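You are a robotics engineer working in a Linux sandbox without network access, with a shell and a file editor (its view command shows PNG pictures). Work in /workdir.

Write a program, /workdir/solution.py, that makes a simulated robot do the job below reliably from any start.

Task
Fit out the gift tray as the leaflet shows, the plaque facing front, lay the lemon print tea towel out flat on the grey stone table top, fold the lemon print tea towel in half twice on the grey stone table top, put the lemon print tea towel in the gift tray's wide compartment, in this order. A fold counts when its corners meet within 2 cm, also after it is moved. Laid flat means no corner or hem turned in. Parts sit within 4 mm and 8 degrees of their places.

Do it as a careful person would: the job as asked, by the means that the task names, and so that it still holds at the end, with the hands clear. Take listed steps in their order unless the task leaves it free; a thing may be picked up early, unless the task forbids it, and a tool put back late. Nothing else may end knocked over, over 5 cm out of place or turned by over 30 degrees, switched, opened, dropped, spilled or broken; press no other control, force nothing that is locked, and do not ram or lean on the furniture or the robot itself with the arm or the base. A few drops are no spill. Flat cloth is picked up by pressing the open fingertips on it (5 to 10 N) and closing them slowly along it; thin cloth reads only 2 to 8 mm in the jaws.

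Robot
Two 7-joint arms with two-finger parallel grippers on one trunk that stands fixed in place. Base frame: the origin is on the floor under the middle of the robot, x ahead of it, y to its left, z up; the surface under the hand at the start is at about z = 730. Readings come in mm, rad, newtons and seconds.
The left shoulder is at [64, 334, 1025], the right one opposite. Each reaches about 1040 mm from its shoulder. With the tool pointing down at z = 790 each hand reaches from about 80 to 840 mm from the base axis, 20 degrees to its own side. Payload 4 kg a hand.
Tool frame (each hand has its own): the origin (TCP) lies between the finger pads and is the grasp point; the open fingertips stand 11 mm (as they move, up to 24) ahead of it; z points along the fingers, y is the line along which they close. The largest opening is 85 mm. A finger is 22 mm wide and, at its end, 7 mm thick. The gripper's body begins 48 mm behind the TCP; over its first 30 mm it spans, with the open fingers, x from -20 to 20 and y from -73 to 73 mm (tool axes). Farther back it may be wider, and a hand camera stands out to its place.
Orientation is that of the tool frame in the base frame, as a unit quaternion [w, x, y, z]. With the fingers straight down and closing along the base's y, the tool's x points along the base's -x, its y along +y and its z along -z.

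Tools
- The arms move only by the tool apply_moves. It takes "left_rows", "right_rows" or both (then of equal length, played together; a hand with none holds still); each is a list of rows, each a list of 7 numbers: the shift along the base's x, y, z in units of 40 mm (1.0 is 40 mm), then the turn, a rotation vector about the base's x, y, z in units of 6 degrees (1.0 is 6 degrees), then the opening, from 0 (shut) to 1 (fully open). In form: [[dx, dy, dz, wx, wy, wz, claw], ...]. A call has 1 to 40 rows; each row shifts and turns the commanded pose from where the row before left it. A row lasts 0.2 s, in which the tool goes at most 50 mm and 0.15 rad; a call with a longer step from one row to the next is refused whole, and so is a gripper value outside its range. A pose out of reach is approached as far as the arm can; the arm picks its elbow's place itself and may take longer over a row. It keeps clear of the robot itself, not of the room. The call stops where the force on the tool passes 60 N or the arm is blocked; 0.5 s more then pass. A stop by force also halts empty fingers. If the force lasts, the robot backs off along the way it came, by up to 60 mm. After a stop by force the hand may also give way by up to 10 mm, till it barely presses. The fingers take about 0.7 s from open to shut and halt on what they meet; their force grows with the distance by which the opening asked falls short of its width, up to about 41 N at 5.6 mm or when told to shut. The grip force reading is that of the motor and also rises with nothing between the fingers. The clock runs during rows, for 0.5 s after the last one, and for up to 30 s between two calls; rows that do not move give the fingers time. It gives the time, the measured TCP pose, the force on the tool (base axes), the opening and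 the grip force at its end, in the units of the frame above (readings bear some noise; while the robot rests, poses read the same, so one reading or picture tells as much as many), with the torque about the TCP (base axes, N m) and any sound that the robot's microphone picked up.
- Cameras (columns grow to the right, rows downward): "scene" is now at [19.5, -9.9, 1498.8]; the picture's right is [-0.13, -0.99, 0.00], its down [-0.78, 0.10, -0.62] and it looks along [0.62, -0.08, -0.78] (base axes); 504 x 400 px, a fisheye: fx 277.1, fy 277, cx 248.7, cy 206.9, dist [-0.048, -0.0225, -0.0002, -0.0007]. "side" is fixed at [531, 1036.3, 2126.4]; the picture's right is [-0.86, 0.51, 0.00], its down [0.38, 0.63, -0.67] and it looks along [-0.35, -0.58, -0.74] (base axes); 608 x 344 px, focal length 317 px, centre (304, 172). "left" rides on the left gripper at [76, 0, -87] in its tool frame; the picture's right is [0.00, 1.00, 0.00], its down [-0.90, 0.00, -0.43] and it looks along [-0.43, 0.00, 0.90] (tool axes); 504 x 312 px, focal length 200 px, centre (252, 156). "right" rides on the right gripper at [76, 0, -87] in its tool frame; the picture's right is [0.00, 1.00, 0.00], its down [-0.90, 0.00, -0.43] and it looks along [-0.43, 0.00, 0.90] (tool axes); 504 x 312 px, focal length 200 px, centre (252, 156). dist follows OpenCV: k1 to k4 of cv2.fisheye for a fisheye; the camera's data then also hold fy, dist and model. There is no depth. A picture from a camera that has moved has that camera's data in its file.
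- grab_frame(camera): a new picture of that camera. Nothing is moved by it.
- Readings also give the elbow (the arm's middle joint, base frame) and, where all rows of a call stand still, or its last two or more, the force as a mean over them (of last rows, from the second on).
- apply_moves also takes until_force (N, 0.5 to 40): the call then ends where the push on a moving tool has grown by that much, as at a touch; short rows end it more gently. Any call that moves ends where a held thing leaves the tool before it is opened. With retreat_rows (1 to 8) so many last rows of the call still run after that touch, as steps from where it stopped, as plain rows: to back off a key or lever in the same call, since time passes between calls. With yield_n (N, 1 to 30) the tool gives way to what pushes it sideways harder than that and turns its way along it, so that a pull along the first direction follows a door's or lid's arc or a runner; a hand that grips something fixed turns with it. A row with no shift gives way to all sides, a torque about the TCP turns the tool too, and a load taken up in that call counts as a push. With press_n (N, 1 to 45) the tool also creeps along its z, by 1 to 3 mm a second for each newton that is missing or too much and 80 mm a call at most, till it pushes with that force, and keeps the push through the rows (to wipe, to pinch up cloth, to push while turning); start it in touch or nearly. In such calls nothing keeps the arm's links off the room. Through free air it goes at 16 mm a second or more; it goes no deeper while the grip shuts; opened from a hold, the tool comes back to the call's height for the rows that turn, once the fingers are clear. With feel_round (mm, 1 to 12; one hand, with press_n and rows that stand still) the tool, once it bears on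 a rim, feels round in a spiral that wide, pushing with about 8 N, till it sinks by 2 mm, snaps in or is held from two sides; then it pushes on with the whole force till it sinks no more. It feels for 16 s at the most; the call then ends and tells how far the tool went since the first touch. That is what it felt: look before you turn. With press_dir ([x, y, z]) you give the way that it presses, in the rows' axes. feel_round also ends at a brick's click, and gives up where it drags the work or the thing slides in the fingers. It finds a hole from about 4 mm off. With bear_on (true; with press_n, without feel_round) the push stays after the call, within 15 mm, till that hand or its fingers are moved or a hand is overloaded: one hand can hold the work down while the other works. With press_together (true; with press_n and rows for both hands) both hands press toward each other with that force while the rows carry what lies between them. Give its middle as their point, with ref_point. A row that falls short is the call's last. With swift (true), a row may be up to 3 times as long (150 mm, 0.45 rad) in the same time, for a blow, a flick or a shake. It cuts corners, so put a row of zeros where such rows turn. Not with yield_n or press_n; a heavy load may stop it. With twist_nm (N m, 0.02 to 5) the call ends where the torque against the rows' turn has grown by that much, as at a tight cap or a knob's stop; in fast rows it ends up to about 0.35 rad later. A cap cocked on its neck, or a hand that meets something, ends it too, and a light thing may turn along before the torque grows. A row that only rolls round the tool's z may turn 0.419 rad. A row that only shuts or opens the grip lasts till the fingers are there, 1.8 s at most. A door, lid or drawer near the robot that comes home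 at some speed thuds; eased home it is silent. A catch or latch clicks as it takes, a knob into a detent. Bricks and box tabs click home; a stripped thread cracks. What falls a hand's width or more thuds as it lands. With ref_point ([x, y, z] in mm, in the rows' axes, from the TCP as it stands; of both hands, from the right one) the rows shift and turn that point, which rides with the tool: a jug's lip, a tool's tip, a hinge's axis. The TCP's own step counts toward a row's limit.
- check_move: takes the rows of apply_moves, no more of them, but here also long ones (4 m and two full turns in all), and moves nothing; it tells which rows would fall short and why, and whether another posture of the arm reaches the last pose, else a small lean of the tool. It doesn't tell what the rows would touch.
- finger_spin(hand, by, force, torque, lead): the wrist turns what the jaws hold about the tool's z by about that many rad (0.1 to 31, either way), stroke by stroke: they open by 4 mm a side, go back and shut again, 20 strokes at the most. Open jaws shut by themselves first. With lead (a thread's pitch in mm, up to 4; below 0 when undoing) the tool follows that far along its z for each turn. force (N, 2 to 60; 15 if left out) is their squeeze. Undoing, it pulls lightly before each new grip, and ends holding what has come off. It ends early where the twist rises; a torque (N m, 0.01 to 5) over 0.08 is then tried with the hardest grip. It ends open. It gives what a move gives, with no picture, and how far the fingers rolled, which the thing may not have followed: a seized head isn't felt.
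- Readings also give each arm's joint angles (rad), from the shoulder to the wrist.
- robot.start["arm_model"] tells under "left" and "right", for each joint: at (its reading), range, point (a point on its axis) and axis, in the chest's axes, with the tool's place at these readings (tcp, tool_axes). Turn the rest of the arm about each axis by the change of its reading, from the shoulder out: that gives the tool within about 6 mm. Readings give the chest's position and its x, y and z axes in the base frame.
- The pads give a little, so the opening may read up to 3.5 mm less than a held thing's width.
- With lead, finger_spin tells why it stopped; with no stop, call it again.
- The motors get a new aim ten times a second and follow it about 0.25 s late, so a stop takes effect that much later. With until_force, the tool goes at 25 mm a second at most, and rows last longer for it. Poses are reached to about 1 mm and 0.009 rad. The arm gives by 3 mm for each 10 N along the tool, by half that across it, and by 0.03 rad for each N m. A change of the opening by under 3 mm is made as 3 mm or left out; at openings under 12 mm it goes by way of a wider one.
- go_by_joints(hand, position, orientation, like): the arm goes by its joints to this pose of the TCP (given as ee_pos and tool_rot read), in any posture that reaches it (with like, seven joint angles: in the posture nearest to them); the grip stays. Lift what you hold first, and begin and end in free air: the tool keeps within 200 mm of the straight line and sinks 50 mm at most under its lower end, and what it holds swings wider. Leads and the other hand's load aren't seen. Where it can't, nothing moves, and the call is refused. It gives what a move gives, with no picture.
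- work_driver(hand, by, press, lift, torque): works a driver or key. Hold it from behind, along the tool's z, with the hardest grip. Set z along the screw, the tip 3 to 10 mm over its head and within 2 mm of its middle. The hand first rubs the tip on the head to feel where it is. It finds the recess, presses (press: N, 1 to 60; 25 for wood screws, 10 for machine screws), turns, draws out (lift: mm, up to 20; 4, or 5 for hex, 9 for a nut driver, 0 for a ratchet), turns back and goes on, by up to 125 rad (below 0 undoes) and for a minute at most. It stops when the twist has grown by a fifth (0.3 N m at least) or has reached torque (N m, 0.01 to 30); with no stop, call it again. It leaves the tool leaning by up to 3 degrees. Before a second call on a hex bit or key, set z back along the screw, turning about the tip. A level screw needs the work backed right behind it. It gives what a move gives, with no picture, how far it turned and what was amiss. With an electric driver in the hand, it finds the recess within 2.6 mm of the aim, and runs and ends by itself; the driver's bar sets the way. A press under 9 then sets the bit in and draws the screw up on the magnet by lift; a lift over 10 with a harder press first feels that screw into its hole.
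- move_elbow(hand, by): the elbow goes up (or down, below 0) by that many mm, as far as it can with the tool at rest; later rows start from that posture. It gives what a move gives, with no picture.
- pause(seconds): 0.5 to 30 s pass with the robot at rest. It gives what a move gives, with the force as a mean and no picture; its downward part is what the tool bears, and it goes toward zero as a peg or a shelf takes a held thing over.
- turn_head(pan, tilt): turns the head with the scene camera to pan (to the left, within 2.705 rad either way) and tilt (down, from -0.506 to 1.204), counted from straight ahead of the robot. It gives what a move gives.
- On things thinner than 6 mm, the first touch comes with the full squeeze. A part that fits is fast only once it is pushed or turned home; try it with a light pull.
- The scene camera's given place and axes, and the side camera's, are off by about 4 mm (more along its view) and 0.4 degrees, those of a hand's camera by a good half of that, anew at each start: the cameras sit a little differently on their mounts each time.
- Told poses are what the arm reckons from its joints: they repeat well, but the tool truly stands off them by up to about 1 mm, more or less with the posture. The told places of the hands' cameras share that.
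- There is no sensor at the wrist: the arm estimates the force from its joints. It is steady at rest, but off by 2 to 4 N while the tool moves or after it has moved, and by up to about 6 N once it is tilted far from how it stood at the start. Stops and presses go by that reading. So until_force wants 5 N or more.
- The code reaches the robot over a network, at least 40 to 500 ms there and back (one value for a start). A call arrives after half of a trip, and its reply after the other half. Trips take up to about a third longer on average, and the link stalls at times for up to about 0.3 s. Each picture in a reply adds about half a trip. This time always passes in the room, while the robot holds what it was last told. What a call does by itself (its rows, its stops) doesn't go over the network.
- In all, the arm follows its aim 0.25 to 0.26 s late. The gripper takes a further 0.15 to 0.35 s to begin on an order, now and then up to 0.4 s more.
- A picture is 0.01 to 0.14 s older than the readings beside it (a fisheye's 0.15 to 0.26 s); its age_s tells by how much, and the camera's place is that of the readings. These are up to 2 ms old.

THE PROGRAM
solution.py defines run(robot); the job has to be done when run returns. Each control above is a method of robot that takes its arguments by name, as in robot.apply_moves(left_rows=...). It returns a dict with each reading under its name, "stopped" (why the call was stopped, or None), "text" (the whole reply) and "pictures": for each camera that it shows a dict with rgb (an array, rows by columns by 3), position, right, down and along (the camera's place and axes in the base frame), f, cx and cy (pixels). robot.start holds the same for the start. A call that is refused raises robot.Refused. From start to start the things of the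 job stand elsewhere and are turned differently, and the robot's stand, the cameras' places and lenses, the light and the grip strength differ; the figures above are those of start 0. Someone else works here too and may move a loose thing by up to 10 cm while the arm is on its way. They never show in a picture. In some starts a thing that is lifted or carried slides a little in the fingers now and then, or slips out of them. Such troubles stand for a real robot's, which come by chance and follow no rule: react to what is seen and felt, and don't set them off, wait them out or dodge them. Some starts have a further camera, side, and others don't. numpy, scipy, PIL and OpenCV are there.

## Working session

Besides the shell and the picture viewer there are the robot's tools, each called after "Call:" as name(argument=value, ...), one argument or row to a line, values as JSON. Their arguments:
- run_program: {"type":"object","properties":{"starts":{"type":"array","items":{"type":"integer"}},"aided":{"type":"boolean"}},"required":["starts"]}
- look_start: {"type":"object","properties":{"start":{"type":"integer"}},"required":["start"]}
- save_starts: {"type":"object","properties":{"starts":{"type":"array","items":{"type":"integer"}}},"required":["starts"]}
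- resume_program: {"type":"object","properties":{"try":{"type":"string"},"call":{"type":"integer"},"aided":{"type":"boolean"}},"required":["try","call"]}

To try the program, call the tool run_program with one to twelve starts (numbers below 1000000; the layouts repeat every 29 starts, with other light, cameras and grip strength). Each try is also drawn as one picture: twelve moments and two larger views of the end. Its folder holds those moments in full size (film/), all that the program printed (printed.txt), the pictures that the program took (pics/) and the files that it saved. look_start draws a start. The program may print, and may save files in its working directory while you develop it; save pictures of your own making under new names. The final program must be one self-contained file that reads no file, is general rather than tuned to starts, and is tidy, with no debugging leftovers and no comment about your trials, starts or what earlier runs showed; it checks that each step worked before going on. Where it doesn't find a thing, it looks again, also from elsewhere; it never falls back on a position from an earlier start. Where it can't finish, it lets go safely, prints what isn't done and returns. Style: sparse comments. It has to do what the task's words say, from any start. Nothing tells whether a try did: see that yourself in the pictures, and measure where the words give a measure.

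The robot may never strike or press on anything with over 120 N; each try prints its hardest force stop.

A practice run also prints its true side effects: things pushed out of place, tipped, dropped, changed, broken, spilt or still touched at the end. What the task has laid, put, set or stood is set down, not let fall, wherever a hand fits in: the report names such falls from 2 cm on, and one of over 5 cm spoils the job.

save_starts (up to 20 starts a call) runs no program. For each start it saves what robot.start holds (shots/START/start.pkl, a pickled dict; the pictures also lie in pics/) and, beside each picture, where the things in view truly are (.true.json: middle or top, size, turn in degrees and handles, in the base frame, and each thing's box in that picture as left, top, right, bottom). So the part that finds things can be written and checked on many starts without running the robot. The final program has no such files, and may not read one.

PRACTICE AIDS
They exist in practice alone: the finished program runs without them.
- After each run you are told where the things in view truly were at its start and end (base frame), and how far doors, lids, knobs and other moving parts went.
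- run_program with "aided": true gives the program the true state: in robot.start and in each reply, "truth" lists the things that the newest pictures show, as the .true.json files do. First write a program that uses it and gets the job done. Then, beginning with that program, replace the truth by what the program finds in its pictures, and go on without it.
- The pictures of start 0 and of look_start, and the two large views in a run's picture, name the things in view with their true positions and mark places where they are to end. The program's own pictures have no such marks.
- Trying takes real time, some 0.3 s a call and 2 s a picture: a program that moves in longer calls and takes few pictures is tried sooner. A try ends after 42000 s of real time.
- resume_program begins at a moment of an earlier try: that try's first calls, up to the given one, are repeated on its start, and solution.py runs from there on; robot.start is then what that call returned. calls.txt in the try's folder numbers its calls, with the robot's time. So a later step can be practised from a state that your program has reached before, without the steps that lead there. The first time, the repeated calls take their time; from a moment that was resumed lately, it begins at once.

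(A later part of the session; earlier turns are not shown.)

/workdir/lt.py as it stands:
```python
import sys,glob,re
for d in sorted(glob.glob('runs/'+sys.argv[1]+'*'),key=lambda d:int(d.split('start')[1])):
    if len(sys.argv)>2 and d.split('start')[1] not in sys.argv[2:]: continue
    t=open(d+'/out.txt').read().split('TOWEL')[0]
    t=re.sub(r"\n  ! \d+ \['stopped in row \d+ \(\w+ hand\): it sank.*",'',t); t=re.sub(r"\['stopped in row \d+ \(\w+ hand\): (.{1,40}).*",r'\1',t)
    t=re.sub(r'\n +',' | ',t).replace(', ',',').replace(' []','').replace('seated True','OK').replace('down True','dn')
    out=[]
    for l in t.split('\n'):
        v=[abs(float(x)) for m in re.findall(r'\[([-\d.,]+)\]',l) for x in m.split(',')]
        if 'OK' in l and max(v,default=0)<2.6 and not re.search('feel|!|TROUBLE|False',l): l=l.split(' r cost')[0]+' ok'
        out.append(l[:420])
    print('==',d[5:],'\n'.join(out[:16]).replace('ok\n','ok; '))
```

Call:
run_program(
  starts=[29,30,31,36,38,39,41,44,47,48,50,57],
  aided=true,
)

```text
start 29: the program ran to its end; ended at 370 s after 180 calls; force stops 0; side effects: none; picture: runs/015_start29/film.png
truly, at the start (base frame, mm): wooden gift tray middle [465.0, -780.0, 748.0], turned 173.0 degrees; tray divider middle [443.0, -98.0, 761.0], turned -68.0 degrees; blue gift cup middle [286.0, -14.0, 764.0], turned 73.0 degrees; yellow gift cup middle [380.0, 7.0, 764.0], turned 30.0 degrees; green gift cup middle [416.0, 103.0, 749.0], turned -119.0 degrees; citrus candle middle [472.0, 3.0, 764.0], turned 39.0 degrees; gift plaque middle [522.0, 30.0, 768.0], turned -68.0 degrees; lemon print tea towel middle [443.0, -405.0, 748.0], its own corners [[508.0, -369.0, 731.0], [385.0, -299.0, 731.0], [418.0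, -552.0, 731.0], [574.0, -447.0, 731.0]], 32% lying open; grey stone table top top [634.0, -362.0, 730.0], turned 91.0 degrees; gift tray's wide compartment top [511.0, -786.0, 736.0], turned 173.0 degrees; cup board middle [420.0, -42.0, 740.0], turned -68.0 degrees; gift tray leaflet middle [853.0, -663.0, 863.0], turned -68.0 degrees
truly, at the end (base frame, mm): wooden gift tray middle [465.0, -780.0, 748.0], turned 173.0 degrees; tray divider middle [411.0, -773.0, 759.0], turned 173.0 degrees; blue gift cup middle [377.0, -670.0, 764.0], turned -54.0 degrees; yellow gift cup middle [370.0, -728.0, 764.0], turned -113.0 degrees; green gift cup middle [363.0, -785.0, 764.0], turned -126.0 degrees; citrus candle middle [355.0, -843.0, 765.0], turned -73.0 degrees; gift plaque middle [351.0, -883.0, 768.0], turned 173.0 degrees; lemon print tea towel middle [443.0, -405.0, 748.0], its own corners [[508.0, -369.0, 731.0], [385.0, -299.0, 731.0], [418.0, -552.0, 731.0], [574.0, -447.0, 731.0]], 32% lying open; grey stone table top top [634.0, -362.0, 730.0], turned 91.0 degrees; gift tray's wide compartment top [511.0, -786.0, 736.0], turned 173.0 degrees; gift tray leaflet middle [853.0, -663.0, 863.0], turned -68.0 degrees; terracotta tile middle [414.0, 469.0, 734.0], turned -89.0 degrees

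start 30: the program ran to its end; ended at 220 s after 121 calls; force stops 0; side effects: none; picture: runs/015_start30/film.png
truly, at the start (base frame, mm): wooden gift tray middle [509.0, -490.0, 748.0], turned 166.0 degrees; tray divider middle [460.0, 176.0, 761.0], turned -71.0 degrees; blue gift cup middle [479.0, 233.0, 764.0], turned 126.0 degrees; yellow gift cup middle [493.0, 328.0, 764.0], turned -86.0 degrees; green gift cup middle [313.0, 215.0, 764.0], turned -147.0 degrees; citrus candle middle [374.0, 284.0, 764.0], turned -24.0 degrees; gift plaque middle [546.0, 300.0, 768.0], turned -71.0 degrees; lemon print tea towel middle [486.0, -84.0, 749.0], its own corners [[571.0, -56.0, 731.0], [427.0, 23.0, 731.0], [437.0, -220.0, 731.0], [622.0, -195.0, 732.0]], 34% lying open; grey stone table top top [637.0, -68.0, 730.0], turned 93.0 degrees; gift tray's wide compartment top [554.0, -501.0, 736.0], turned 166.0 degrees; cup board middle [440.0, 233.0, 740.0], turned -71.0 degrees; gift tray leaflet middle [826.0, -336.0, 863.0], turned -80.0 degrees
truly, at the end (base frame, mm): wooden gift tray middle [509.0, -490.0, 748.0], turned 166.0 degrees; tray divider middle [456.0, -477.0, 759.0], turned 166.0 degrees; blue gift cup middle [479.0, 232.0, 764.0], turned 126.0 degrees; yellow gift cup middle [493.0, 328.0, 764.0], turned -86.0 degrees; green gift cup middle [312.0, 215.0, 764.0], turned -147.0 degrees; citrus candle middle [374.0, 283.0, 764.0], turned -24.0 degrees; gift plaque middle [418.0, 162.0, 768.0], turned 110.0 degrees; lemon print tea towel middle [486.0, -84.0, 749.0], its own corners [[571.0, -56.0, 731.0], [427.0, 23.0, 731.0], [437.0, -220.0, 731.0], [622.0, -195.0, 732.0]], 34% lying open; grey stone table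 top top [637.0, -68.0, 730.0], turned 93.0 degrees; gift tray's wide compartment top [554.0, -501.0, 736.0], turned 166.0 degrees; terracotta tile middle [389.0, 755.0, 734.0], turned -87.0 degrees; folded blue t-shirt middle [584.0, 754.0, 781.0], turned -87.0 degrees; cup board middle [439.0, 232.0, 740.0], turned -71.0 degrees; folded blue t-shirt middle [585.0, 749.0, 761.0], turned -86.0 degrees; folded blue t-shirt middle [583.0, 756.0, 740.0], turned -89.0 degrees

start 31: the program ran to its end; ended at 297 s after 149 calls; force stops 0; side effects: none; picture: runs/015_start31/film.png
truly, at the start (base frame, mm): wooden gift tray middle [390.0, -768.0, 748.0], turned -135.0 degrees; tray divider middle [394.0, -104.0, 761.0], turned -88.0 degrees; blue gift cup middle [383.0, 13.0, 764.0], turned 44.0 degrees; yellow gift cup middle [449.0, 90.0, 749.0], turned -6.0 degrees; green gift cup middle [276.0, -43.0, 764.0], turned 106.0 degrees; citrus candle middle [266.0, 20.0, 764.0], turned 86.0 degrees; gift plaque middle [513.0, -12.0, 768.0], turned -88.0 degrees; lemon print tea towel middle [326.0, -365.0, 749.0], its own corners [[411.0, -352.0, 731.0], [287.0, -250.0, 731.0], [251.0, -497.0, 731.0], [450.0, -411.0, 732.0]], 31% lying open; grey stone table top top [584.0, -386.0, 730.0], turned 86.0 degrees; gift tray's wide compartment top [422.0, -735.0, 736.0], turned -135.0 degrees; cup board middle [392.0, -44.0, 740.0], turned -88.0 degrees; gift tray leaflet middle [817.0, -640.0, 863.0], turned -93.0 degrees
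truly, at the end (base frame, mm): wooden gift tray middle [390.0, -769.0, 748.0], turned -135.0 degrees; tray divider middle [352.0, -808.0, 759.0], turned -135.0 degrees; blue gift cup middle [249.0, -772.0, 764.0], turned -30.0 degrees; yellow gift cup middle [291.0, -813.0, 764.0], turned -21.0 degrees; green gift cup middle [332.0, -853.0, 764.0], turned 46.0 degrees; citrus candle middle [373.0, -895.0, 765.0], turned -63.0 degrees; gift plaque middle [402.0, -922.0, 768.0], turned -135.0 degrees; lemon print tea towel middle [326.0, -365.0, 749.0], its own corners [[411.0, -352.0, 731.0], [287.0, -250.0, 731.0], [251.0, -497.0, 731.0], [450.0, -411.0, 732.0]], 31% lying open; grey stone table top top [584.0, -386.0, 730.0], turned 86.0 degrees; gift tray's wide compartment top [423.0, -736.0, 736.0], turned -135.0 degrees; gift tray leaflet middle [817.0, -640.0, 863.0], turned -93.0 degrees; terracotta tile middle [434.0, 460.0, 734.0], turned -94.0 degrees

start 36: the program ran to its end; ended at 457 s after 209 calls; force stops 0; side effects: none; picture: runs/015_start36/film.png
truly, at the start (base frame, mm): wooden gift tray middle [403.0, -730.0, 748.0], turned -7.0 degrees; tray divider middle [412.0, -18.0, 761.0], turned -85.0 degrees; blue gift cup middle [358.0, 23.0, 764.0], turned 141.0 degrees; yellow gift cup middle [416.0, 167.0, 749.0], turned -135.0 degrees; green gift cup middle [287.0, 165.0, 749.0], turned -33.0 degrees; citrus candle middle [484.0, 26.0, 764.0], turned -4.0 degrees; gift plaque middle [526.0, 79.0, 768.0], turned -85.0 degrees; lemon print tea towel middle [341.0, -320.0, 751.0], its own corners [[431.0, -318.0, 731.0], [328.0, -194.0, 731.0], [274.0, -433.0, 731.0], [440.0, -325.0, 749.0]], 28% lying open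; grey stone table top top [597.0, -311.0, 730.0], turned 85.0 degrees; gift tray's wide compartment top [357.0, -724.0, 736.0], turned -7.0 degrees; cup board middle [407.0, 41.0, 740.0], turned -85.0 degrees; gift tray leaflet middle [801.0, -682.0, 863.0], turned -107.0 degrees
truly, at the end (base frame, mm): wooden gift tray middle [403.0, -729.0, 748.0], turned -7.0 degrees; tray divider middle [458.0, -735.0, 759.0], turned -7.0 degrees; blue gift cup middle [491.0, -839.0, 764.0], turned -153.0 degrees; yellow gift cup middle [498.0, -781.0, 764.0], turned -140.0 degrees; green gift cup middle [505.0, -724.0, 764.0], turned 66.0 degrees; citrus candle middle [513.0, -666.0, 765.0], turned 78.0 degrees; gift plaque middle [518.0, -626.0, 768.0], turned -7.0 degrees; lemon print tea towel middle [341.0, -320.0, 751.0], its own corners [[431.0, -318.0, 731.0], [328.0, -194.0, 731.0], [274.0, -433.0, 731.0], [440.0, -325.0, 749.0]], 28% lying open; grey stone table top top [597.0, -311.0, 730.0], turned 85.0 degrees; gift tray's wide compartment top [357.0, -724.0, 736.0], turned -7.0 degrees; terracotta tile middle [456.0, 537.0, 734.0], turned -95.0 degrees; gift tray leaflet middle [801.0, -682.0, 863.0], turned -107.0 degrees

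start 38: the program ran to its end; ended at 585 s after 236 calls; force stops 0; side effects: none; picture: runs/015_start38/film.png
truly, at the start (base frame, mm): wooden gift tray middle [415.0, -481.0, 748.0], turned -166.0 degrees; tray divider middle [395.0, 186.0, 761.0], turned -83.0 degrees; blue gift cup middle [342.0, 221.0, 764.0], turned 178.0 degrees; yellow gift cup middle [337.0, 317.0, 764.0], turned -11.0 degrees; green gift cup middle [413.0, 383.0, 749.0], turned -165.0 degrees; citrus candle middle [456.0, 274.0, 764.0], turned 80.0 degrees; gift plaque middle [504.0, 290.0, 768.0], turned -83.0 degrees; lemon print tea towel middle [351.0, -58.0, 746.0], its own corners [[438.0, -23.0, 731.0], [299.0, 53.0, 731.0], [316.0, -184.0, 731.0], [505.0, -161.0, 732.0]], 36% lying open; grey stone table top top [592.0, -65.0, 730.0], turned 90.0 degrees; gift tray's wide compartment top [459.0, -471.0, 736.0], turned -166.0 degrees; cup board middle [387.0, 246.0, 740.0], turned -83.0 degrees
truly, at the end (base frame, mm): wooden gift tray middle [417.0, -482.0, 748.0], turned -166.0 degrees; tray divider middle [363.0, -495.0, 759.0], turned -166.0 degrees; blue gift cup middle [342.0, 221.0, 764.0], turned 178.0 degrees; yellow gift cup middle [338.0, 317.0, 764.0], turned -11.0 degrees; green gift cup middle [323.0, -523.0, 764.0], turned -136.0 degrees; citrus candle middle [337.0, -579.0, 765.0], turned -11.0 degrees; gift plaque middle [346.0, -618.0, 768.0], turned -167.0 degrees; lemon print tea towel middle [350.0, -58.0, 746.0], its own corners [[438.0, -23.0, 731.0], [299.0, 53.0, 731.0], [316.0, -184.0, 731.0], [505.0, -161.0, 732.0]], 36% lying open; grey stone table top top [592.0, -65.0, 730.0], turned 90.0 degrees; cup board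 middle [387.0, 246.0, 740.0], turned -83.0 degrees; terracotta tile middle [383.0, 768.0, 734.0], turned -90.0 degrees; folded blue t-shirt middle [578.0, 759.0, 781.0], turned -90.0 degrees; folded blue t-shirt middle [578.0, 754.0, 761.0], turned -89.0 degrees; folded blue t-shirt middle [577.0, 760.0, 740.0], turned -91.0 degrees

start 39: the program ran to its end; ended at 398 s after 209 calls; force stops 0; side effects: none; picture: runs/015_start39/film.png
truly, at the start (base frame, mm): wooden gift tray middle [459.0, -477.0, 748.0], turned 179.0 degrees; tray divider middle [400.0, 211.0, 761.0], turned -83.0 degrees; blue gift cup middle [390.0, 269.0, 764.0], turned -74.0 degrees; yellow gift cup middle [362.0, 402.0, 749.0], turned 7.0 degrees; green gift cup middle [303.0, 304.0, 764.0], turned -88.0 degrees; citrus candle middle [429.0, 359.0, 764.0], turned 63.0 degrees; gift plaque middle [510.0, 314.0, 768.0], turned -83.0 degrees; lemon print tea towel middle [386.0, 33.0, 749.0], its own corners [[471.0, 43.0, 731.0], [355.0, 152.0, 731.0], [351.0, -97.0, 731.0], [495.0, 32.0, 732.0]], 29% lying open; grey stone table top top [596.0, -42.0, 730.0], turned 92.0 degrees; gift tray's wide compartment top [505.0, -478.0, 736.0], turned 179.0 degrees; cup board middle [392.0, 270.0, 740.0], turned -83.0 degrees; gift tray leaflet middle [878.0, -308.0, 863.0], turned -91.0 degrees
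truly, at the end (base frame, mm): wooden gift tray middle [458.0, -477.0, 748.0], turned 179.0 degrees; tray divider middle [404.0, -476.0, 759.0], turned 179.0 degrees; blue gift cup middle [359.0, -378.0, 764.0], turned 14.0 degrees; yellow gift cup middle [358.0, -436.0, 764.0], turned 44.0 degrees; green gift cup middle [357.0, -494.0, 764.0], turned -40.0 degrees; citrus candle middle [357.0, -551.0, 765.0], turned -117.0 degrees; gift plaque middle [356.0, -591.0, 768.0], turned 179.0 degrees; lemon print tea towel middle [386.0, 33.0, 749.0], its own corners [[471.0, 43.0, 731.0], [355.0, 152.0, 731.0], [351.0, -97.0, 731.0], [495.0, 32.0, 732.0]], 29% lying open; grey stone table top top [596.0, -42.0, 730.0], turned 92.0 degrees; gift tray's wide compartment top [504.0, -478.0, 736.0], turned 179.0 degrees; terracotta tile middle [364.0, 786.0, 734.0], turned -88.0 degrees; folded blue t-shirt middle [559.0, 782.0, 781.0], turned -88.0 degrees; gift tray leaflet middle [878.0, -308.0, 863.0], turned -91.0 degrees; folded blue t-shirt middle [560.0, 777.0, 761.0], turned -87.0 degrees; folded blue t-shirt middle [558.0, 783.0, 740.0], turned -90.0 degrees

start 41: the program ran to its end; ended at 295 s after 159 calls; force stops 0; side effects: none; picture: runs/015_start41/film.png
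truly, at the start (base frame, mm): wooden gift tray middle [480.0, -716.0, 748.0], turned -71.0 degrees; tray divider middle [403.0, -36.0, 761.0], turned -86.0 degrees; blue gift cup middle [467.0, 12.0, 764.0], turned -24.0 degrees; yellow gift cup middle [367.0, 82.0, 764.0], turned 32.0 degrees; green gift cup middle [270.0, 28.0, 764.0], turned 43.0 degrees; citrus candle middle [470.0, 145.0, 748.0], turned 177.0 degrees; gift plaque middle [519.0, 60.0, 768.0], turned -86.0 degrees; lemon print tea towel middle [375.0, -316.0, 749.0], its own corners [[458.0, -292.0, 731.0], [322.0, -218.0, 731.0], [337.0, -456.0, 731.0], [494.0, -354.0, 731.0]], 30% lying open; grey stone table top top [632.0, -307.0, 730.0], turned 94.0 degrees; gift tray's wide compartment top [465.0, -672.0, 736.0], turned -71.0 degrees; cup board middle [399.0, 23.0, 740.0], turned -86.0 degrees; gift tray leaflet middle [815.0, -567.0, 863.0], turned -85.0 degrees
truly, at the end (base frame, mm): wooden gift tray middle [480.0, -715.0, 748.0], turned -71.0 degrees; tray divider middle [498.0, -767.0, 759.0], turned -71.0 degrees; blue gift cup middle [420.0, -843.0, 764.0], turned 24.0 degrees; yellow gift cup middle [475.0, -824.0, 764.0], turned 5.0 degrees; green gift cup middle [530.0, -805.0, 764.0], turned 2.0 degrees; citrus candle middle [584.0, -786.0, 765.0], turned 21.0 degrees; gift plaque middle [623.0, -773.0, 768.0], turned -71.0 degrees; lemon print tea towel middle [375.0, -316.0, 749.0], its own corners [[458.0, -292.0, 731.0], [322.0, -218.0, 731.0], [337.0, -456.0, 731.0], [494.0, -354.0, 731.0]], 30% lying open; grey stone table top top [632.0, -307.0, 730.0], turned 94.0 degrees; gift tray's wide compartment top [465.0, -672.0, 736.0], turned -71.0 degrees; gift tray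 leaflet middle [815.0, -567.0, 863.0], turned -85.0 degrees; terracotta tile middle [368.0, 511.0, 734.0], turned -86.0 degrees; folded blue t-shirt middle [563.0, 515.0, 781.0], turned -86.0 degrees; folded blue t-shirt middle [564.0, 510.0, 761.0], turned -85.0 degrees

start 44: the program ran to its end; ended at 384 s after 195 calls; force stops 0; side effects: none; picture: runs/015_start44/film.png
truly, at the start (base frame, mm): wooden gift tray middle [382.0, -733.0, 748.0], turned -105.0 degrees; tray divider middle [414.0, -79.0, 761.0], turned -111.0 degrees; blue gift cup middle [430.0, -28.0, 764.0], turned 26.0 degrees; yellow gift cup middle [345.0, 147.0, 749.0], turned 163.0 degrees; green gift cup middle [454.0, 111.0, 749.0], turned -25.0 degrees; citrus candle middle [366.0, 4.0, 764.0], turned 101.0 degrees; gift plaque middle [560.0, -40.0, 768.0], turned -111.0 degrees; lemon print tea towel middle [326.0, -336.0, 747.0], its own corners [[409.0, -349.0, 731.0], [319.0, -222.0, 731.0], [219.0, -442.0, 731.0], [429.0, -414.0, 732.0]], 31% lying open; grey stone table top top [605.0, -354.0, 730.0], turned 85.0 degrees; gift tray's wide compartment top [394.0, -689.0, 736.0], turned -105.0 degrees; cup board middle [436.0, -22.0, 740.0], turned -111.0 degrees; gift tray leaflet middle [760.0, -667.0, 863.0], turned -92.0 degrees
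truly, at the end (base frame, mm): wooden gift tray middle [383.0, -733.0, 748.0], turned -105.0 degrees; tray divider middle [371.0, -787.0, 759.0], turned -105.0 degrees; blue gift cup middle [263.0, -806.0, 764.0], turned -19.0 degrees; yellow gift cup middle [319.0, -821.0, 764.0], turned 55.0 degrees; green gift cup middle [375.0, -835.0, 764.0], turned -68.0 degrees; citrus candle middle [430.0, -850.0, 765.0], turned -26.0 degrees; gift plaque middle [471.0, -860.0, 768.0], turned -104.0 degrees; lemon print tea towel middle [326.0, -336.0, 747.0], its own corners [[409.0, -349.0, 731.0], [319.0, -222.0, 731.0], [219.0, -442.0, 731.0], [429.0, -414.0, 732.0]], 31% lying open; grey stone table top top [605.0, -354.0, 730.0], turned 85.0 degrees; gift tray's wide compartment top [395.0, -689.0, 736.0], turned -105.0 degrees; gift tray leaflet middle [760.0, -667.0, 863.0], turned -92.0 degrees; terracotta tile middle [470.0, 495.0, 734.0], turned -95.0 degrees

start 47: the program ran to its end; ended at 497 s after 257 calls; force stops 0; side effects: none; picture: runs/015_start47/film.png
truly, at the start (base frame, mm): wooden gift tray middle [535.0, -527.0, 748.0], turned -82.0 degrees; tray divider middle [396.0, 158.0, 761.0], turned -86.0 degrees; blue gift cup middle [256.0, 333.0, 749.0], turned 1.0 degrees; yellow gift cup middle [417.0, 300.0, 764.0], turned -97.0 degrees; green gift cup middle [444.0, 220.0, 764.0], turned 2.0 degrees; citrus candle middle [503.0, 349.0, 749.0], turned -158.0 degrees; gift plaque middle [512.0, 254.0, 768.0], turned -86.0 degrees; lemon print tea towel middle [386.0, -83.0, 747.0], its own corners [[467.0, -66.0, 731.0], [354.0, 28.0, 731.0], [348.0, -219.0, 731.0], [483.0, -92.0, 734.0]], 30% lying open;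 grey stone table top top [624.0, -113.0, 730.0], turned 94.0 degrees; gift tray's wide compartment top [529.0, -481.0, 736.0], turned -82.0 degrees; cup board middle [392.0, 218.0, 740.0], turned -86.0 degrees; gift tray leaflet middle [832.0, -382.0, 863.0], turned -95.0 degrees
truly, at the end (base frame, mm): wooden gift tray middle [536.0, -526.0, 748.0], turned -82.0 degrees; tray divider middle [544.0, -580.0, 759.0], turned -82.0 degrees; blue gift cup middle [256.0, 333.0, 749.0], turned 1.0 degrees; yellow gift cup middle [504.0, -623.0, 765.0], turned 156.0 degrees; green gift cup middle [567.0, -624.0, 764.0], turned 144.0 degrees; citrus candle middle [625.0, -615.0, 765.0], turned -142.0 degrees; gift plaque middle [665.0, -612.0, 768.0], turned -82.0 degrees; lemon print tea towel middle [387.0, -83.0, 747.0], its own corners [[467.0, -66.0, 731.0], [353.0, 29.0, 731.0], [348.0, -219.0, 731.0], [488.0, -93.0, 732.0]], 30% lying open; grey stone table top top [624.0, -113.0, 730.0], turned 94.0 degrees; gift tray's wide compartment top [529.0, -481.0, 736.0], turned -82.0 degrees; cup board middle [392.0, 218.0, 740.0], turned -86.0 degrees; terracotta tile middle [362.0, 706.0, 734.0], turned -86.0 degrees; folded blue t-shirt middle [557.0, 709.0, 781.0], turned -86.0 degrees; folded blue t-shirt middle [558.0, 704.0, 761.0], turned -85.0 degrees; folded blue t-shirt middle [556.0, 710.0, 740.0], turned -88.0 degrees

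start 48: the program ran to its end; ended at 353 s after 164 calls; force stops 0; side effects: none; picture: runs/015_start48/film.png
truly, at the start (base frame, mm): wooden gift tray middle [503.0, -769.0, 748.0], turned -95.0 degrees; tray divider middle [405.0, -76.0, 761.0], turned -74.0 degrees; blue gift cup middle [370.0, -41.0, 764.0], turned 3.0 degrees; yellow gift cup middle [462.0, 2.0, 764.0], turned 25.0 degrees; green gift cup middle [306.0, 82.0, 749.0], turned -153.0 degrees; citrus candle middle [432.0, 54.0, 764.0], turned 99.0 degrees; gift plaque middle [497.0, 42.0, 768.0], turned -74.0 degrees; lemon print tea towel middle [387.0, -381.0, 753.0], its own corners [[470.0, -363.0, 731.0], [350.0, -267.0, 731.0], [325.0, -510.0, 731.0], [491.0, -410.0, 731.0]], 26% lying open; grey stone table top top [641.0, -360.0, 730.0], turned 96.0 degrees; gift tray's wide compartment top [507.0, -723.0, 736.0], turned -95.0 degrees; cup board middle [388.0, -18.0, 740.0], turned -74.0 degrees
truly, at the end (base frame, mm): wooden gift tray middle [508.0, -768.0, 748.0], turned -95.0 degrees; tray divider middle [504.0, -823.0, 759.0], turned 85.0 degrees; blue gift cup middle [401.0, -860.0, 764.0], turned -36.0 degrees; yellow gift cup middle [459.0, -865.0, 764.0], turned -25.0 degrees; green gift cup middle [517.0, -870.0, 764.0], turned 130.0 degrees; citrus candle middle [573.0, -876.0, 765.0], turned -146.0 degrees; gift plaque middle [614.0, -880.0, 768.0], turned -95.0 degrees; lemon print tea towel middle [387.0, -381.0, 753.0], its own corners [[470.0, -363.0, 731.0], [350.0, -267.0, 731.0], [325.0, -510.0, 731.0], [491.0, -410.0, 731.0]], 26% lying open; grey stone table top top [641.0, -360.0, 730.0], turned 96.0 degrees; gift tray's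 wide compartment top [513.0, -722.0, 736.0], turned -95.0 degrees; gift tray leaflet middle [852.0, -700.0, 863.0], turned -86.0 degrees; terracotta tile middle [343.0, 447.0, 734.0], turned -84.0 degrees; folded blue t-shirt middle [537.0, 458.0, 781.0], turned -84.0 degrees

start 50: the program ran to its end; ended at 439 s after 221 calls; force stops 0; side effects: none; picture: runs/015_start50/film.png
truly, at the start (base frame, mm): wooden gift tray middle [433.0, -463.0, 748.0], turned -12.0 degrees; tray divider middle [409.0, 219.0, 761.0], turned -95.0 degrees; blue gift cup middle [331.0, 294.0, 764.0], turned -149.0 degrees; yellow gift cup middle [421.0, 333.0, 764.0], turned -95.0 degrees; green gift cup middle [292.0, 419.0, 749.0], turned -179.0 degrees; citrus candle middle [457.0, 272.0, 764.0], turned -174.0 degrees; gift plaque middle [537.0, 296.0, 768.0], turned -95.0 degrees; lemon print tea towel middle [382.0, -77.0, 746.0], its own corners [[462.0, -63.0, 731.0], [337.0, 30.0, 731.0], [333.0, -209.0, 731.0], [502.0, -123.0, 731.0]], 32% lying open; grey stone table top top [610.0, -61.0, 730.0], turned 88.0 degrees; gift tray's wide compartment top [388.0, -454.0, 736.0], turned -12.0 degrees; cup board middle [413.0, 278.0, 740.0], turned -95.0 degrees; gift tray leaflet middle [810.0, -354.0, 863.0], turned -90.0 degrees
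truly, at the end (base frame, mm): wooden gift tray middle [428.0, -461.0, 748.0], turned -12.0 degrees; tray divider middle [482.0, -471.0, 759.0], turned -11.0 degrees; blue gift cup middle [331.0, 294.0, 764.0], turned -149.0 degrees; yellow gift cup middle [421.0, 333.0, 764.0], turned -95.0 degrees; green gift cup middle [289.0, 403.0, 749.0], turned 42.0 degrees; citrus candle middle [542.0, -407.0, 765.0], turned -156.0 degrees; gift plaque middle [551.0, -368.0, 768.0], turned -12.0 degrees; lemon print tea towel middle [382.0, -77.0, 746.0], its own corners [[462.0, -63.0, 731.0], [337.0, 30.0, 731.0], [333.0, -209.0, 731.0], [502.0, -123.0, 731.0]], 32% lying open; grey stone table top top [610.0, -61.0, 730.0], turned 88.0 degrees; gift tray's wide compartment top [383.0, -452.0, 736.0], turned -12.0 degrees; gift tray leaflet middle [810.0, -354.0, 863.0], turned -90.0 degrees; terracotta tile middle [428.0, 779.0, 734.0], turned -92.0 degrees; folded blue t-shirt middle [622.0, 764.0, 781.0], turned -92.0 degrees

start 57: the program ran to its end; ended at 484 s after 243 calls; force stops 0; side effects: none; picture: runs/015_start57/film.png
truly, at the start (base frame, mm): wooden gift tray middle [455.0, -429.0, 748.0], turned -105.0 degrees; tray divider middle [406.0, 243.0, 761.0], turned -92.0 degrees; blue gift cup middle [356.0, 310.0, 764.0], turned -92.0 degrees; yellow gift cup middle [466.0, 381.0, 764.0], turned 21.0 degrees; green gift cup middle [344.0, 431.0, 749.0], turned -172.0 degrees; citrus candle middle [479.0, 282.0, 764.0], turned -4.0 degrees; gift plaque middle [531.0, 328.0, 768.0], turned -92.0 degrees; lemon print tea towel middle [381.0, 36.0, 749.0], its own corners [[472.0, 42.0, 731.0], [353.0, 150.0, 731.0],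 [330.0, -84.0, 731.0], [491.0, 27.0, 742.0]], 30% lying open; grey stone table top top [608.0, -48.0, 730.0], turned 88.0 degrees; gift tray's wide compartment top [467.0, -385.0, 736.0], turned -105.0 degrees; cup board middle [408.0, 303.0, 740.0], turned -92.0 degrees; gift tray leaflet middle [798.0, -391.0, 863.0], turned -82.0 degrees
truly, at the end (base frame, mm): wooden gift tray middle [456.0, -430.0, 748.0], turned -105.0 degrees; tray divider middle [442.0, -483.0, 759.0], turned -105.0 degrees; blue gift cup middle [335.0, -503.0, 764.0], turned -61.0 degrees; yellow gift cup middle [392.0, -517.0, 764.0], turned 96.0 degrees; green gift cup middle [448.0, -532.0, 764.0], turned -36.0 degrees; citrus candle middle [504.0, -546.0, 765.0], turned 146.0 degrees; gift plaque middle [542.0, -558.0, 768.0], turned -105.0 degrees; lemon print tea towel middle [381.0, 36.0, 749.0], its own corners [[472.0, 42.0, 731.0], [353.0, 150.0, 731.0], [330.0, -84.0, 731.0], [491.0, 27.0, 742.0]], 30% lying open; grey stone table top top [608.0, -48.0, 730.0], turned 88.0 degrees; gift tray's wide compartment top [467.0, -385.0, 736.0], turned -105.0 degrees; gift tray leaflet middle [798.0, -391.0, 863.0], turned -82.0 degrees; terracotta tile middle [424.0, 792.0, 734.0], turned -92.0 degrees; folded blue t-shirt middle [618.0, 777.0, 781.0], turned -92.0 degrees
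```

```bash
cd /workdir && python3 lt.py 015
```

```text
== 015_start29 stock t 60.9
divider r cost 0.0 0 w6 seat c25 | see [-0.1,-0.9,0.0] | ! 35 the held thing left the tool; the comman | TROUBLE a thing slips out of the fingers c35 at [213.0,262.0,142.0] 0.0 | search 0.97 [0.8,0.4,0.0]
divider ok; plaque ok; candle ok; green cup r cost 2.9 -40 w41 bench0 c104 | see [-0.3,0.4,-0.3] tilt79/79
green cup ok; yellow cup ok; blue cup ok; DONE t 369.6 real 673

== 015_start30 stock t 48.4
divider ok; plaque l cost 3.0 0 w4 bench0 c51 | see [-1.8,-2.5,0.0]
plaque r cost 0.0 0 w4 seat c71 | TROUBLE no view of [416. 164. 768.] for the right hand c71 at [195.0,-394.0,350.0] 85.2 | search 0.51 [197.1,128.5,8.0] | search 0.51 [36.0,-259.2,78.4] tilt0/90 | search 0.60 [36.0,-28.7,-250.4] tilt0/90 | TROUBLE the plaque cannot be reached c77 at [190.0,7.0,299.0] 85.2 | search 0.59 [36.0,-28.4,-250.5] tilt0/90 | search 0.50 [36.0,-258.8,79.9] tilt0/90 | search 0.60 [36.0,-30.5,-
plaque r cost 0.0 0 w4 seat c103 | TROUBLE no view of [419. 163. 768.] for the right hand c103 at [397.0,102.0,298.0] 85.2 | search 0.50 [36.0,-258.9,82.2] tilt0/90 | search 0.50 [36.0,-259.1,79.8] tilt0/90 | search 0.61 [36.0,-30.3,-250.3] tilt0/90 | TROUBLE the plaque cannot be reached c109 at [190.0,8.0,299.0] 85.2 | search 0.59 [36.0,-32.3,-251.1] tilt0/90 | search 0.41 [264.1,113.5,8.0] | search 0.60 [36.0,-27.8
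Traceback (most recent call last): | File "solution.py",line 1976,in run | try: f(robot) | ~^^^^^^^ | File "solution.py",line 2011,in run | g=X(robot); g.fit_out() | ~~~~~~~~~^^ | File "solution.py",line 1340,in fit_out | self.fit(part) | ~~~~~~~~^^^^^^ | File "solution.py",line 1335,in fit | raise Trouble(f"the {part.name} is not in its place")
<run_path>.Trouble: the plaque is not in its place


== 015_start31 stock t 46.4
divider ok; plaque ok; candle ok; green cup ok; yellow cup r cost 3.1 -50 w41 bench0 c102 | see [0.1,-0.2,-0.3] tilt79/79
yellow cup ok; blue cup ok; DONE t 296.3 real 548

== 015_start36 stock ['green cup'] t 60.6
divider ok; plaque ok; candle ok; green cup r cost 3.2 30 w41 bench0 c87 | unconfirmed 0.21 [7.5,-5.5,0.0] true [8.0,12.6,-0.3] tilt79/79 | TROUBLE the green cup is not where it was c90 at [-6.0,418.0,55.0] 50.0 | search 0.75 [8.4,14.5,-0.3] tilt79/79
green cup r cost 4.6 30 w41 bench0 c94 | unconfirmed 0.22 [0.8,-5.4,0.0] true [8.4,14.5,-0.3] tilt79/79 | TROUBLE the green cup is not where it was c97 at [-6.0,414.0,55.0] 50.0 | ! 99 ["right hand out of reach,approached as far as the arm can: row 2 (row 2: the arm would meet the robot's body; short by 9.0 mm and "] | search 0.75 [7.7,15.2,-0.3] tilt79/79
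green cup r cost 9.5 -70 w41 bench79 c101 | see [7.2,20.4,-0.3] tilt79/79
green cup r cost 3.2 -40 w41 bench0 c112 | unconfirmed 0.00 [-3.5,-6.0,0.0] true [-72.8,887.5,-6.3] tilt79/79 | TROUBLE the green cup is not where it was c115 at [165.0,-401.0,66.0] 63.3 | search 0.54 [-65.1,447.3,-0.3] tilt79/79 | search 0.98 [-0.6,-0.8,-0.3] tilt79/79
green cup r cost 3.2 50 w41 bench0 c121 | see [-0.3,-1.7,-0.3] tilt79/79
green cup ok; yellow cup l cost 3.6 30 w41 bench0 c155 | see [-0.0,3.7,-0.3] tilt79/79
yellow cup ok; blue cup ok; DONE t 456.7 real 830

== 015_start38 stock ['yellow cup'] t 63.8
divider ok; plaque r cost 4.7 -20 w4 bench0 c54 | see [0.6,-0.5,0.0]
plaque r cost 2.4 -50 w4 seat c70 | see [0.0,-0.0,0.0] | dn -0.3 ['press_n','feel_round'] | OK [1.8,-1.2,0.0] 1
candle ok; green cup l cost 3.4 30 w41 bench0 c120 | see [1.2,-3.6,-0.3] tilt78/79
green cup r cost 0.0 0 w41 seat c135 | see [-0.0,0.4,0.0] | dn -0.3 | OK [1.1,-1.0,0.0] 0 | search 0.58 [66.0,341.0,14.7] tilt0/79 | search 0.59 [66.7,342.2,14.7] tilt0/79 | search 0.76 [-11.8,334.9,14.7] tilt0/79
yellow cup r cost 2.9 40 w41 bench0 c163 | unconfirmed 0.27 [-12.7,-16.2,0.0] true [-11.8,334.9,14.7] tilt0/79 | TROUBLE the yellow cup is not where it was c165 at [196.0,83.0,60.0] 63.2 | search 0.72 [0.4,344.7,14.7] tilt0/79
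yellow cup l cost 3.4 30 w41 bench0 c169 | unconfirmed 0.32 [7.0,-8.3,0.0] true [0.4,344.7,14.7] tilt0/79 | TROUBLE the yellow cup is not where it was c173 at [262.0,-397.0,350.0] 85.2 | search 0.68 [1.5,344.1,14.7] tilt0/79
yellow cup l cost 3.4 30 w41 bench0 c178 | unconfirmed 0.31 [8.8,-7.7,0.0] true [1.5,344.1,14.7] tilt0/79 | TROUBLE the yellow cup is not where it was c182 at [262.0,-396.0,350.0] 85.2 | search 0.72 [2.1,344.6,14.7] tilt0/79
yellow cup l cost 3.4 30 w41 bench0 c187 | unconfirmed 0.30 [11.5,-6.7,0.0] true [2.1,344.6,14.7] tilt0/79 | TROUBLE the yellow cup is not where it was c191 at [262.0,-396.0,350.0] 85.2 | search 0.67 [2.8,344.9,14.7] tilt0/79
yellow cup l cost 3.4 30 w41 bench0 c196 | unconfirmed 0.50 [8.1,0.1,0.0] true [2.8,344.9,14.7] tilt0/79 | TROUBLE the yellow cup is not where it was c200 at [263.0,-397.0,350.0] 85.2 | search 0.73 [1.2,344.7,14.7] tilt0/79
yellow cup l cost 3.4 30 w41 bench0 c205 | unconfirmed 0.31 [7.9,-9.3,0.0] true [1.2,344.7,14.7] tilt0/79 | TROUBLE the yellow cup is not where it was c209 at [262.0,-397.0,350.0] 85.2 | search 0.71 [1.6,345.2,14.7] tilt0/79
yellow cup l cost 3.4 30 w41 bench0 c214 | unconfirmed 0.50 [5.9,-0.9,0.0] true [1.6,345.2,14.7] tilt0/79 | TROUBLE the yellow cup is not where it was c218 at [262.0,-397.0,350.0] 85.2 | search 0.72 [1.7,345.1,14.7] tilt0/79
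yellow cup l cost 3.4 30 w41 bench0 c223 | unconfirmed 0.32 [8.2,-8.1,0.0] true [1.7,345.1,14.7] tilt0/79 | TROUBLE the yellow cup is not where it was c227 at [262.0,-397.0,350.0] 85.2 | search 0.73 [-16.7,331.8,14.7] tilt0/79
yellow cup r cost 3.0 40 w41 bench0 c232 | unconfirmed 0.43 [-53.1,19.3,0.0] true [-16.7,331.8,14.7] tilt0/79 | TROUBLE the yellow cup is not where it was c234 at [202.0,84.0,61.0] 63.2
== 015_start39 stock ['yellow cup'] t 62.5
divider ok; plaque ok; candle ok; green cup ok; yellow cup l cost 3.4 30 w41 bench0 c133 | unconfirmed 0.63 [-8.0,6.3,0.0] true [-16.1,8.3,-0.3] tilt78/79 | TROUBLE the yellow cup is not where it was c141 at [245.0,-427.0,349.0] 85.1 | search 0.93 [-0.8,0.0,-0.3] tilt78/79
yellow cup l cost 3.4 30 w41 bench0 c147 | see [2.2,-6.8,-0.3] tilt78/79
yellow cup ok; blue cup ok; DONE t 397.6 real 745

== 015_start41 stock t 50.6
divider ok; plaque ok; candle l cost 4.1 40 w39 bench0 c63 | see [2.8,4.2,-1.3] tilt94/90
candle ok; green cup ok; yellow cup ok; blue cup ok; DONE t 295.1 real 547

== 015_start44 stock ['yellow cup'] t 53.4
divider ok; plaque r cost 0.0 0 w4 seat c43 | see [3.6,-1.2,0.0] tilt11/0 | dn -0.2 | OK [-0.1,1.9,0.0] 0
candle r cost 0.1 10 w39 seat c64 | unconfirmed 0.00 [-3.5,-6.0,0.0] true [57.0,23.9,1.0] | TROUBLE the candle is not where it was c67 at [122.0,324.0,83.0] 61.0 | search 0.97 [-0.1,0.3,1.0]
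candle ok; green cup l cost 3.4 30 w41 bench0 c96 | see [5.3,5.6,-0.3] tilt78/79
green cup ok; yellow cup r cost 2.4 30 w41 bench0 c131 | unconfirmed 0.19 [-2.7,-5.1,0.0] true [13.7,10.2,-0.3] tilt78/79 | TROUBLE the yellow cup is not where it was c135 at [33.0,457.0,55.0] 62.5 | search 0.97 [-0.1,-0.5,-0.3] tilt78/79
yellow cup l cost 3.4 30 w41 bench0 c139 | see [4.3,6.8,-0.3] tilt78/79
yellow cup ok; blue cup ok; DONE t 384.1 real 684

== 015_start47 stock ['yellow cup'] t 60.5
divider ok; plaque r cost 2.2 -20 w4 bench0 c53 | see [-0.0,-0.0,0.0]
plaque r cost 0.0 0 w4 seat c66 | see [-0.4,-0.4,0.0] | down False 6.4 ['press_n'] | OK [3.0,-1.2,0.0] 0
candle l cost 4.4 -50 w39 bench0 c95 | see [0.6,0.3,-0.3] tilt84/90
candle ok; green cup r cost 0.0 0 w41 seat c131 | unconfirmed 0.17 [16.5,-9.9,0.0] true [38.1,13.6,-7.0] tilt78/0 | TROUBLE the green cup is not where it was c133 at [240.0,345.0,98.0] 63.2 | search 0.98 [-0.0,0.1,-0.3] tilt78/79
green cup r cost 10.7 -70 w41 bench79 c136 | see [-0.6,-0.2,-0.3] tilt78/79
green cup r cost 3.0 -50 w41 bench0 c149 | see [0.4,-1.0,-0.3] tilt79/79
green cup r cost 0.0 0 w41 seat c161 | see [0.2,-0.2,0.0] | dn 0.0 | OK [1.4,-0.9,0.0] 0 | search 0.55 [81.7,351.1,14.7] tilt0/79 | search 0.85 [-0.6,-1.7,8.0]
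yellow cup r cost 0.0 10 w41 seat c183 | see [1.9,3.4,8.0] | dn -0.9 | unconfirmed 0.35 [-5.5,-5.7,0.0] true [-5.7,8.7,1.0] tilt48/0 | seated False [-8.4,-5.2,1.0] 48 | TROUBLE the yellow cup does not sit right c203 at [282.0,-377.0,132.0] 85.1 | search 0.57 [169.9,-546.1,15.7] tilt48/79 | search 0.60 [197.5,-429.3,15.7] tilt48/79 | search 0.72 [173.7,-567.9,15.7] tilt48/79
yellow cup r cost 2.4 30 w41 bench0 c211 | unconfirmed 0.25 [-4.3,-4.3,0.0] true [173.7,-567.9,15.7] tilt48/79 | TROUBLE the yellow cup is not where it was c213 at [149.0,47.0,55.0] 62.4 | search 0.76 [172.8,-568.0,15.7] tilt48/79
yellow cup r cost 2.4 30 w41 bench0 c217 | unconfirmed 0.36 [-12.6,-0.4,0.0] true [172.8,-568.0,15.7] tilt48/79 | TROUBLE the yellow cup is not where it was c219 at [151.0,47.0,55.0] 62.4 | search 0.74 [173.0,-567.9,15.7] tilt48/79
yellow cup r cost 2.4 30 w41 bench0 c223 | unconfirmed 0.35 [-3.5,1.0,0.0] true [173.0,-567.9,15.7] tilt48/79 | TROUBLE the yellow cup is not where it was c225 at [151.0,47.0,56.0] 62.4 | search 0.75 [173.5,-568.3,15.7] tilt48/79
yellow cup r cost 2.4 30 w41 bench0 c229 | unconfirmed 0.44 [0.5,12.1,0.0] true [173.5,-568.3,15.7] tilt48/79 | TROUBLE the yellow cup is not where it was c231 at [151.0,49.0,56.0] 62.4 | search 0.74 [173.9,-568.4,15.7] tilt48/79
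yellow cup r cost 2.4 30 w41 bench0 c235 | unconfirmed 0.52 [-116.0,62.9,0.0] true [173.9,-568.4,15.7] tilt48/79 | TROUBLE the yellow cup is not where it was c237 at [149.0,48.0,56.0] 63.2 | search 0.73 [174.4,-568.6,15.7] tilt48/79
== 015_start48 stock t 54.3
divider r cost 0.0 -10 w6 seat c24 | see [-1.5,1.8,0.0] | dn -1.4 ['press_n','feel_round'] | OK [0.1,0.7,0.0] 0
plaque r cost 0.5 -30 w4 seat c46 | see [0.1,0.2,0.0] | dn -0.2 ['press_n','feel_round'] | OK [2.3,-0.6,0.0] 0
candle r cost 0.2 -20 w39 seat c69 | see [0.2,2.7,1.0] | dn -0.2 | OK [1.9,-1.8,2.0] 0
green cup r cost 3.1 50 w41 bench0 c89 | see [-1.6,0.5,-0.3] tilt78/79
green cup ok; yellow cup ok; blue cup ok; DONE t 352.2 real 691

== 015_start50 stock ['green cup'] t 49.2
divider r cost 0.0 0 w6 seat c29 | see [-0.2,2.0,0.0] | dn -1.2 ['press_n','feel_round'] | OK [0.9,1.4,-0.0] 0
plaque ok; candle ok; green cup r cost 9.9 -70 w41 bench79 c94 | see [10.5,9.0,-0.3] tilt79/79
green cup l cost 3.6 -30 w41 bench0 c105 | ! 108 ['left hand out of reach,approached as far as the arm can: row 32 (row 32: the arm would meet the other arm; short by 11.0 mm and 0'] | ! 110 ['left hand out of reach,approached as far as the arm can: row 2 (row 2: the arm would meet the other arm; short by 10.0 mm and 0.0'] | ! 112 ['left hand out of reach,approached as far as the arm can: row 2 (row 2: the arm would 
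green cup r cost 10.2 -70 w41 bench79 c119 | see [14.4,4.2,-0.3] tilt78/79 | ! 128 ['right hand out of reach,approached as far as the arm can: row 3 (row 3: the arm would meet the other arm; short by 4.0 mm and 0.0']
green cup l cost 3.6 -30 w41 bench0 c134 | ! 137 ['left hand out of reach,approached as far as the arm can: row 32 (row 32: the arm would meet the other arm; short by 11.0 mm and 0'] | ! 139 ['left hand out of reach,approached as far as the arm can: row 2 (row 2: the arm would meet the other arm; short by 9.0 mm and 0.0 '] | ! 141 ['left hand out of reach,approached as far as the arm can: row 3 (row 3: the arm would 
green cup r cost 10.3 -80 w41 bench79 c149 | see [14.0,2.3,-0.3] tilt78/79
green cup l cost 3.6 -30 w41 bench0 c162 | ! 164 ['left hand out of reach,approached as far as the arm can: row 32 (row 32: the arm would meet the other arm; short by 16.0 mm and 0'] | ! 166 ['left hand out of reach,approached as far as the arm can: row 3 (row 3: the arm would meet the other arm; short by 41.0 mm and 0.0'] | ! 168 ['left hand out of reach,approached as far as the arm can: row 2 (row 2: the arm would 
Traceback (most recent call last): | File "solution.py",line 1976,in run | try: f(robot) | ~^^^^^^^ | File "solution.py",line 2011,in run | g=X(robot); g.fit_out() | ~~~~~~~~~^^ | File "solution.py",line 1340,in fit_out | self.fit(part) | ~~~~~~~~^^^^^^ | File "solution.py",line 1335,in fit | raise Trouble(f"the {part.name} is not in its place")
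<run_path>.Trouble: the green cup is not in its place


== 015_start57 stock ['yellow cup'] t 50.0
divider ok; plaque r cost 2.4 -30 w4 bench0 c48 | see [-1.3,1.2,0.0]
plaque ok; candle r cost 0.2 -20 w39 seat c94 | see [-2.6,-1.1,1.0] | dn -1.0 ['press_n','feel_round'] | OK [-0.4,0.4,2.0] 0
green cup l cost 3.5 30 w41 bench0 c124 | see [1.9,-0.2,-0.3] tilt78/79
green cup ok; yellow cup r cost 0.5 -30 w41 seat c158 | unconfirmed 0.82 [-0.9,9.5,0.0] true [-1.3,-4.7,8.0] | TROUBLE the yellow cup is not where it was c160 at [245.0,407.0,83.0] 62.5 | search 0.85 [-0.7,-2.9,8.0]
yellow cup r cost 0.4 -30 w41 seat c165 | unconfirmed 0.81 [-0.5,11.7,0.0] true [-0.7,-2.9,8.0] | TROUBLE the yellow cup is not where it was c167 at [244.0,404.0,82.0] 62.5 | search 0.85 [-0.6,-3.5,8.0]
yellow cup r cost 0.5 -30 w41 seat c171 | unconfirmed 0.81 [-0.3,10.8,0.0] true [-0.6,-3.5,8.0] | TROUBLE the yellow cup is not where it was c173 at [244.0,405.0,82.0] 62.5 | search 0.85 [-1.0,-3.1,8.0]
yellow cup r cost 0.5 -30 w41 seat c177 | unconfirmed 0.82 [-1.0,10.7,0.0] true [-1.0,-3.1,8.0] | TROUBLE the yellow cup is not where it was c179 at [245.0,404.0,83.0] 62.5 | search 0.84 [-0.3,-3.3,8.0]
yellow cup r cost 0.4 -30 w41 seat c183 | unconfirmed 0.82 [0.2,10.9,0.0] true [-0.3,-3.3,8.0] | TROUBLE the yellow cup is not where it was c185 at [245.0,404.0,83.0] 62.5 | search 0.86 [-0.6,-3.4,8.0]
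yellow cup r cost 0.5 -30 w41 seat c189 | unconfirmed 0.82 [-0.5,11.7,0.0] true [-0.6,-3.4,8.0] | TROUBLE the yellow cup is not where it was c191 at [246.0,405.0,83.0] 63.1 | search 0.87 [-0.6,-3.2,8.0]
yellow cup r cost 0.5 -30 w41 seat c195 | unconfirmed 0.82 [-0.7,11.8,0.0] true [-0.6,-3.2,8.0] | TROUBLE the yellow cup is not where it was c197 at [247.0,406.0,84.0] 63.1 | search 0.83 [-0.3,-0.4,0.0]
yellow cup ok; blue cup ok
```

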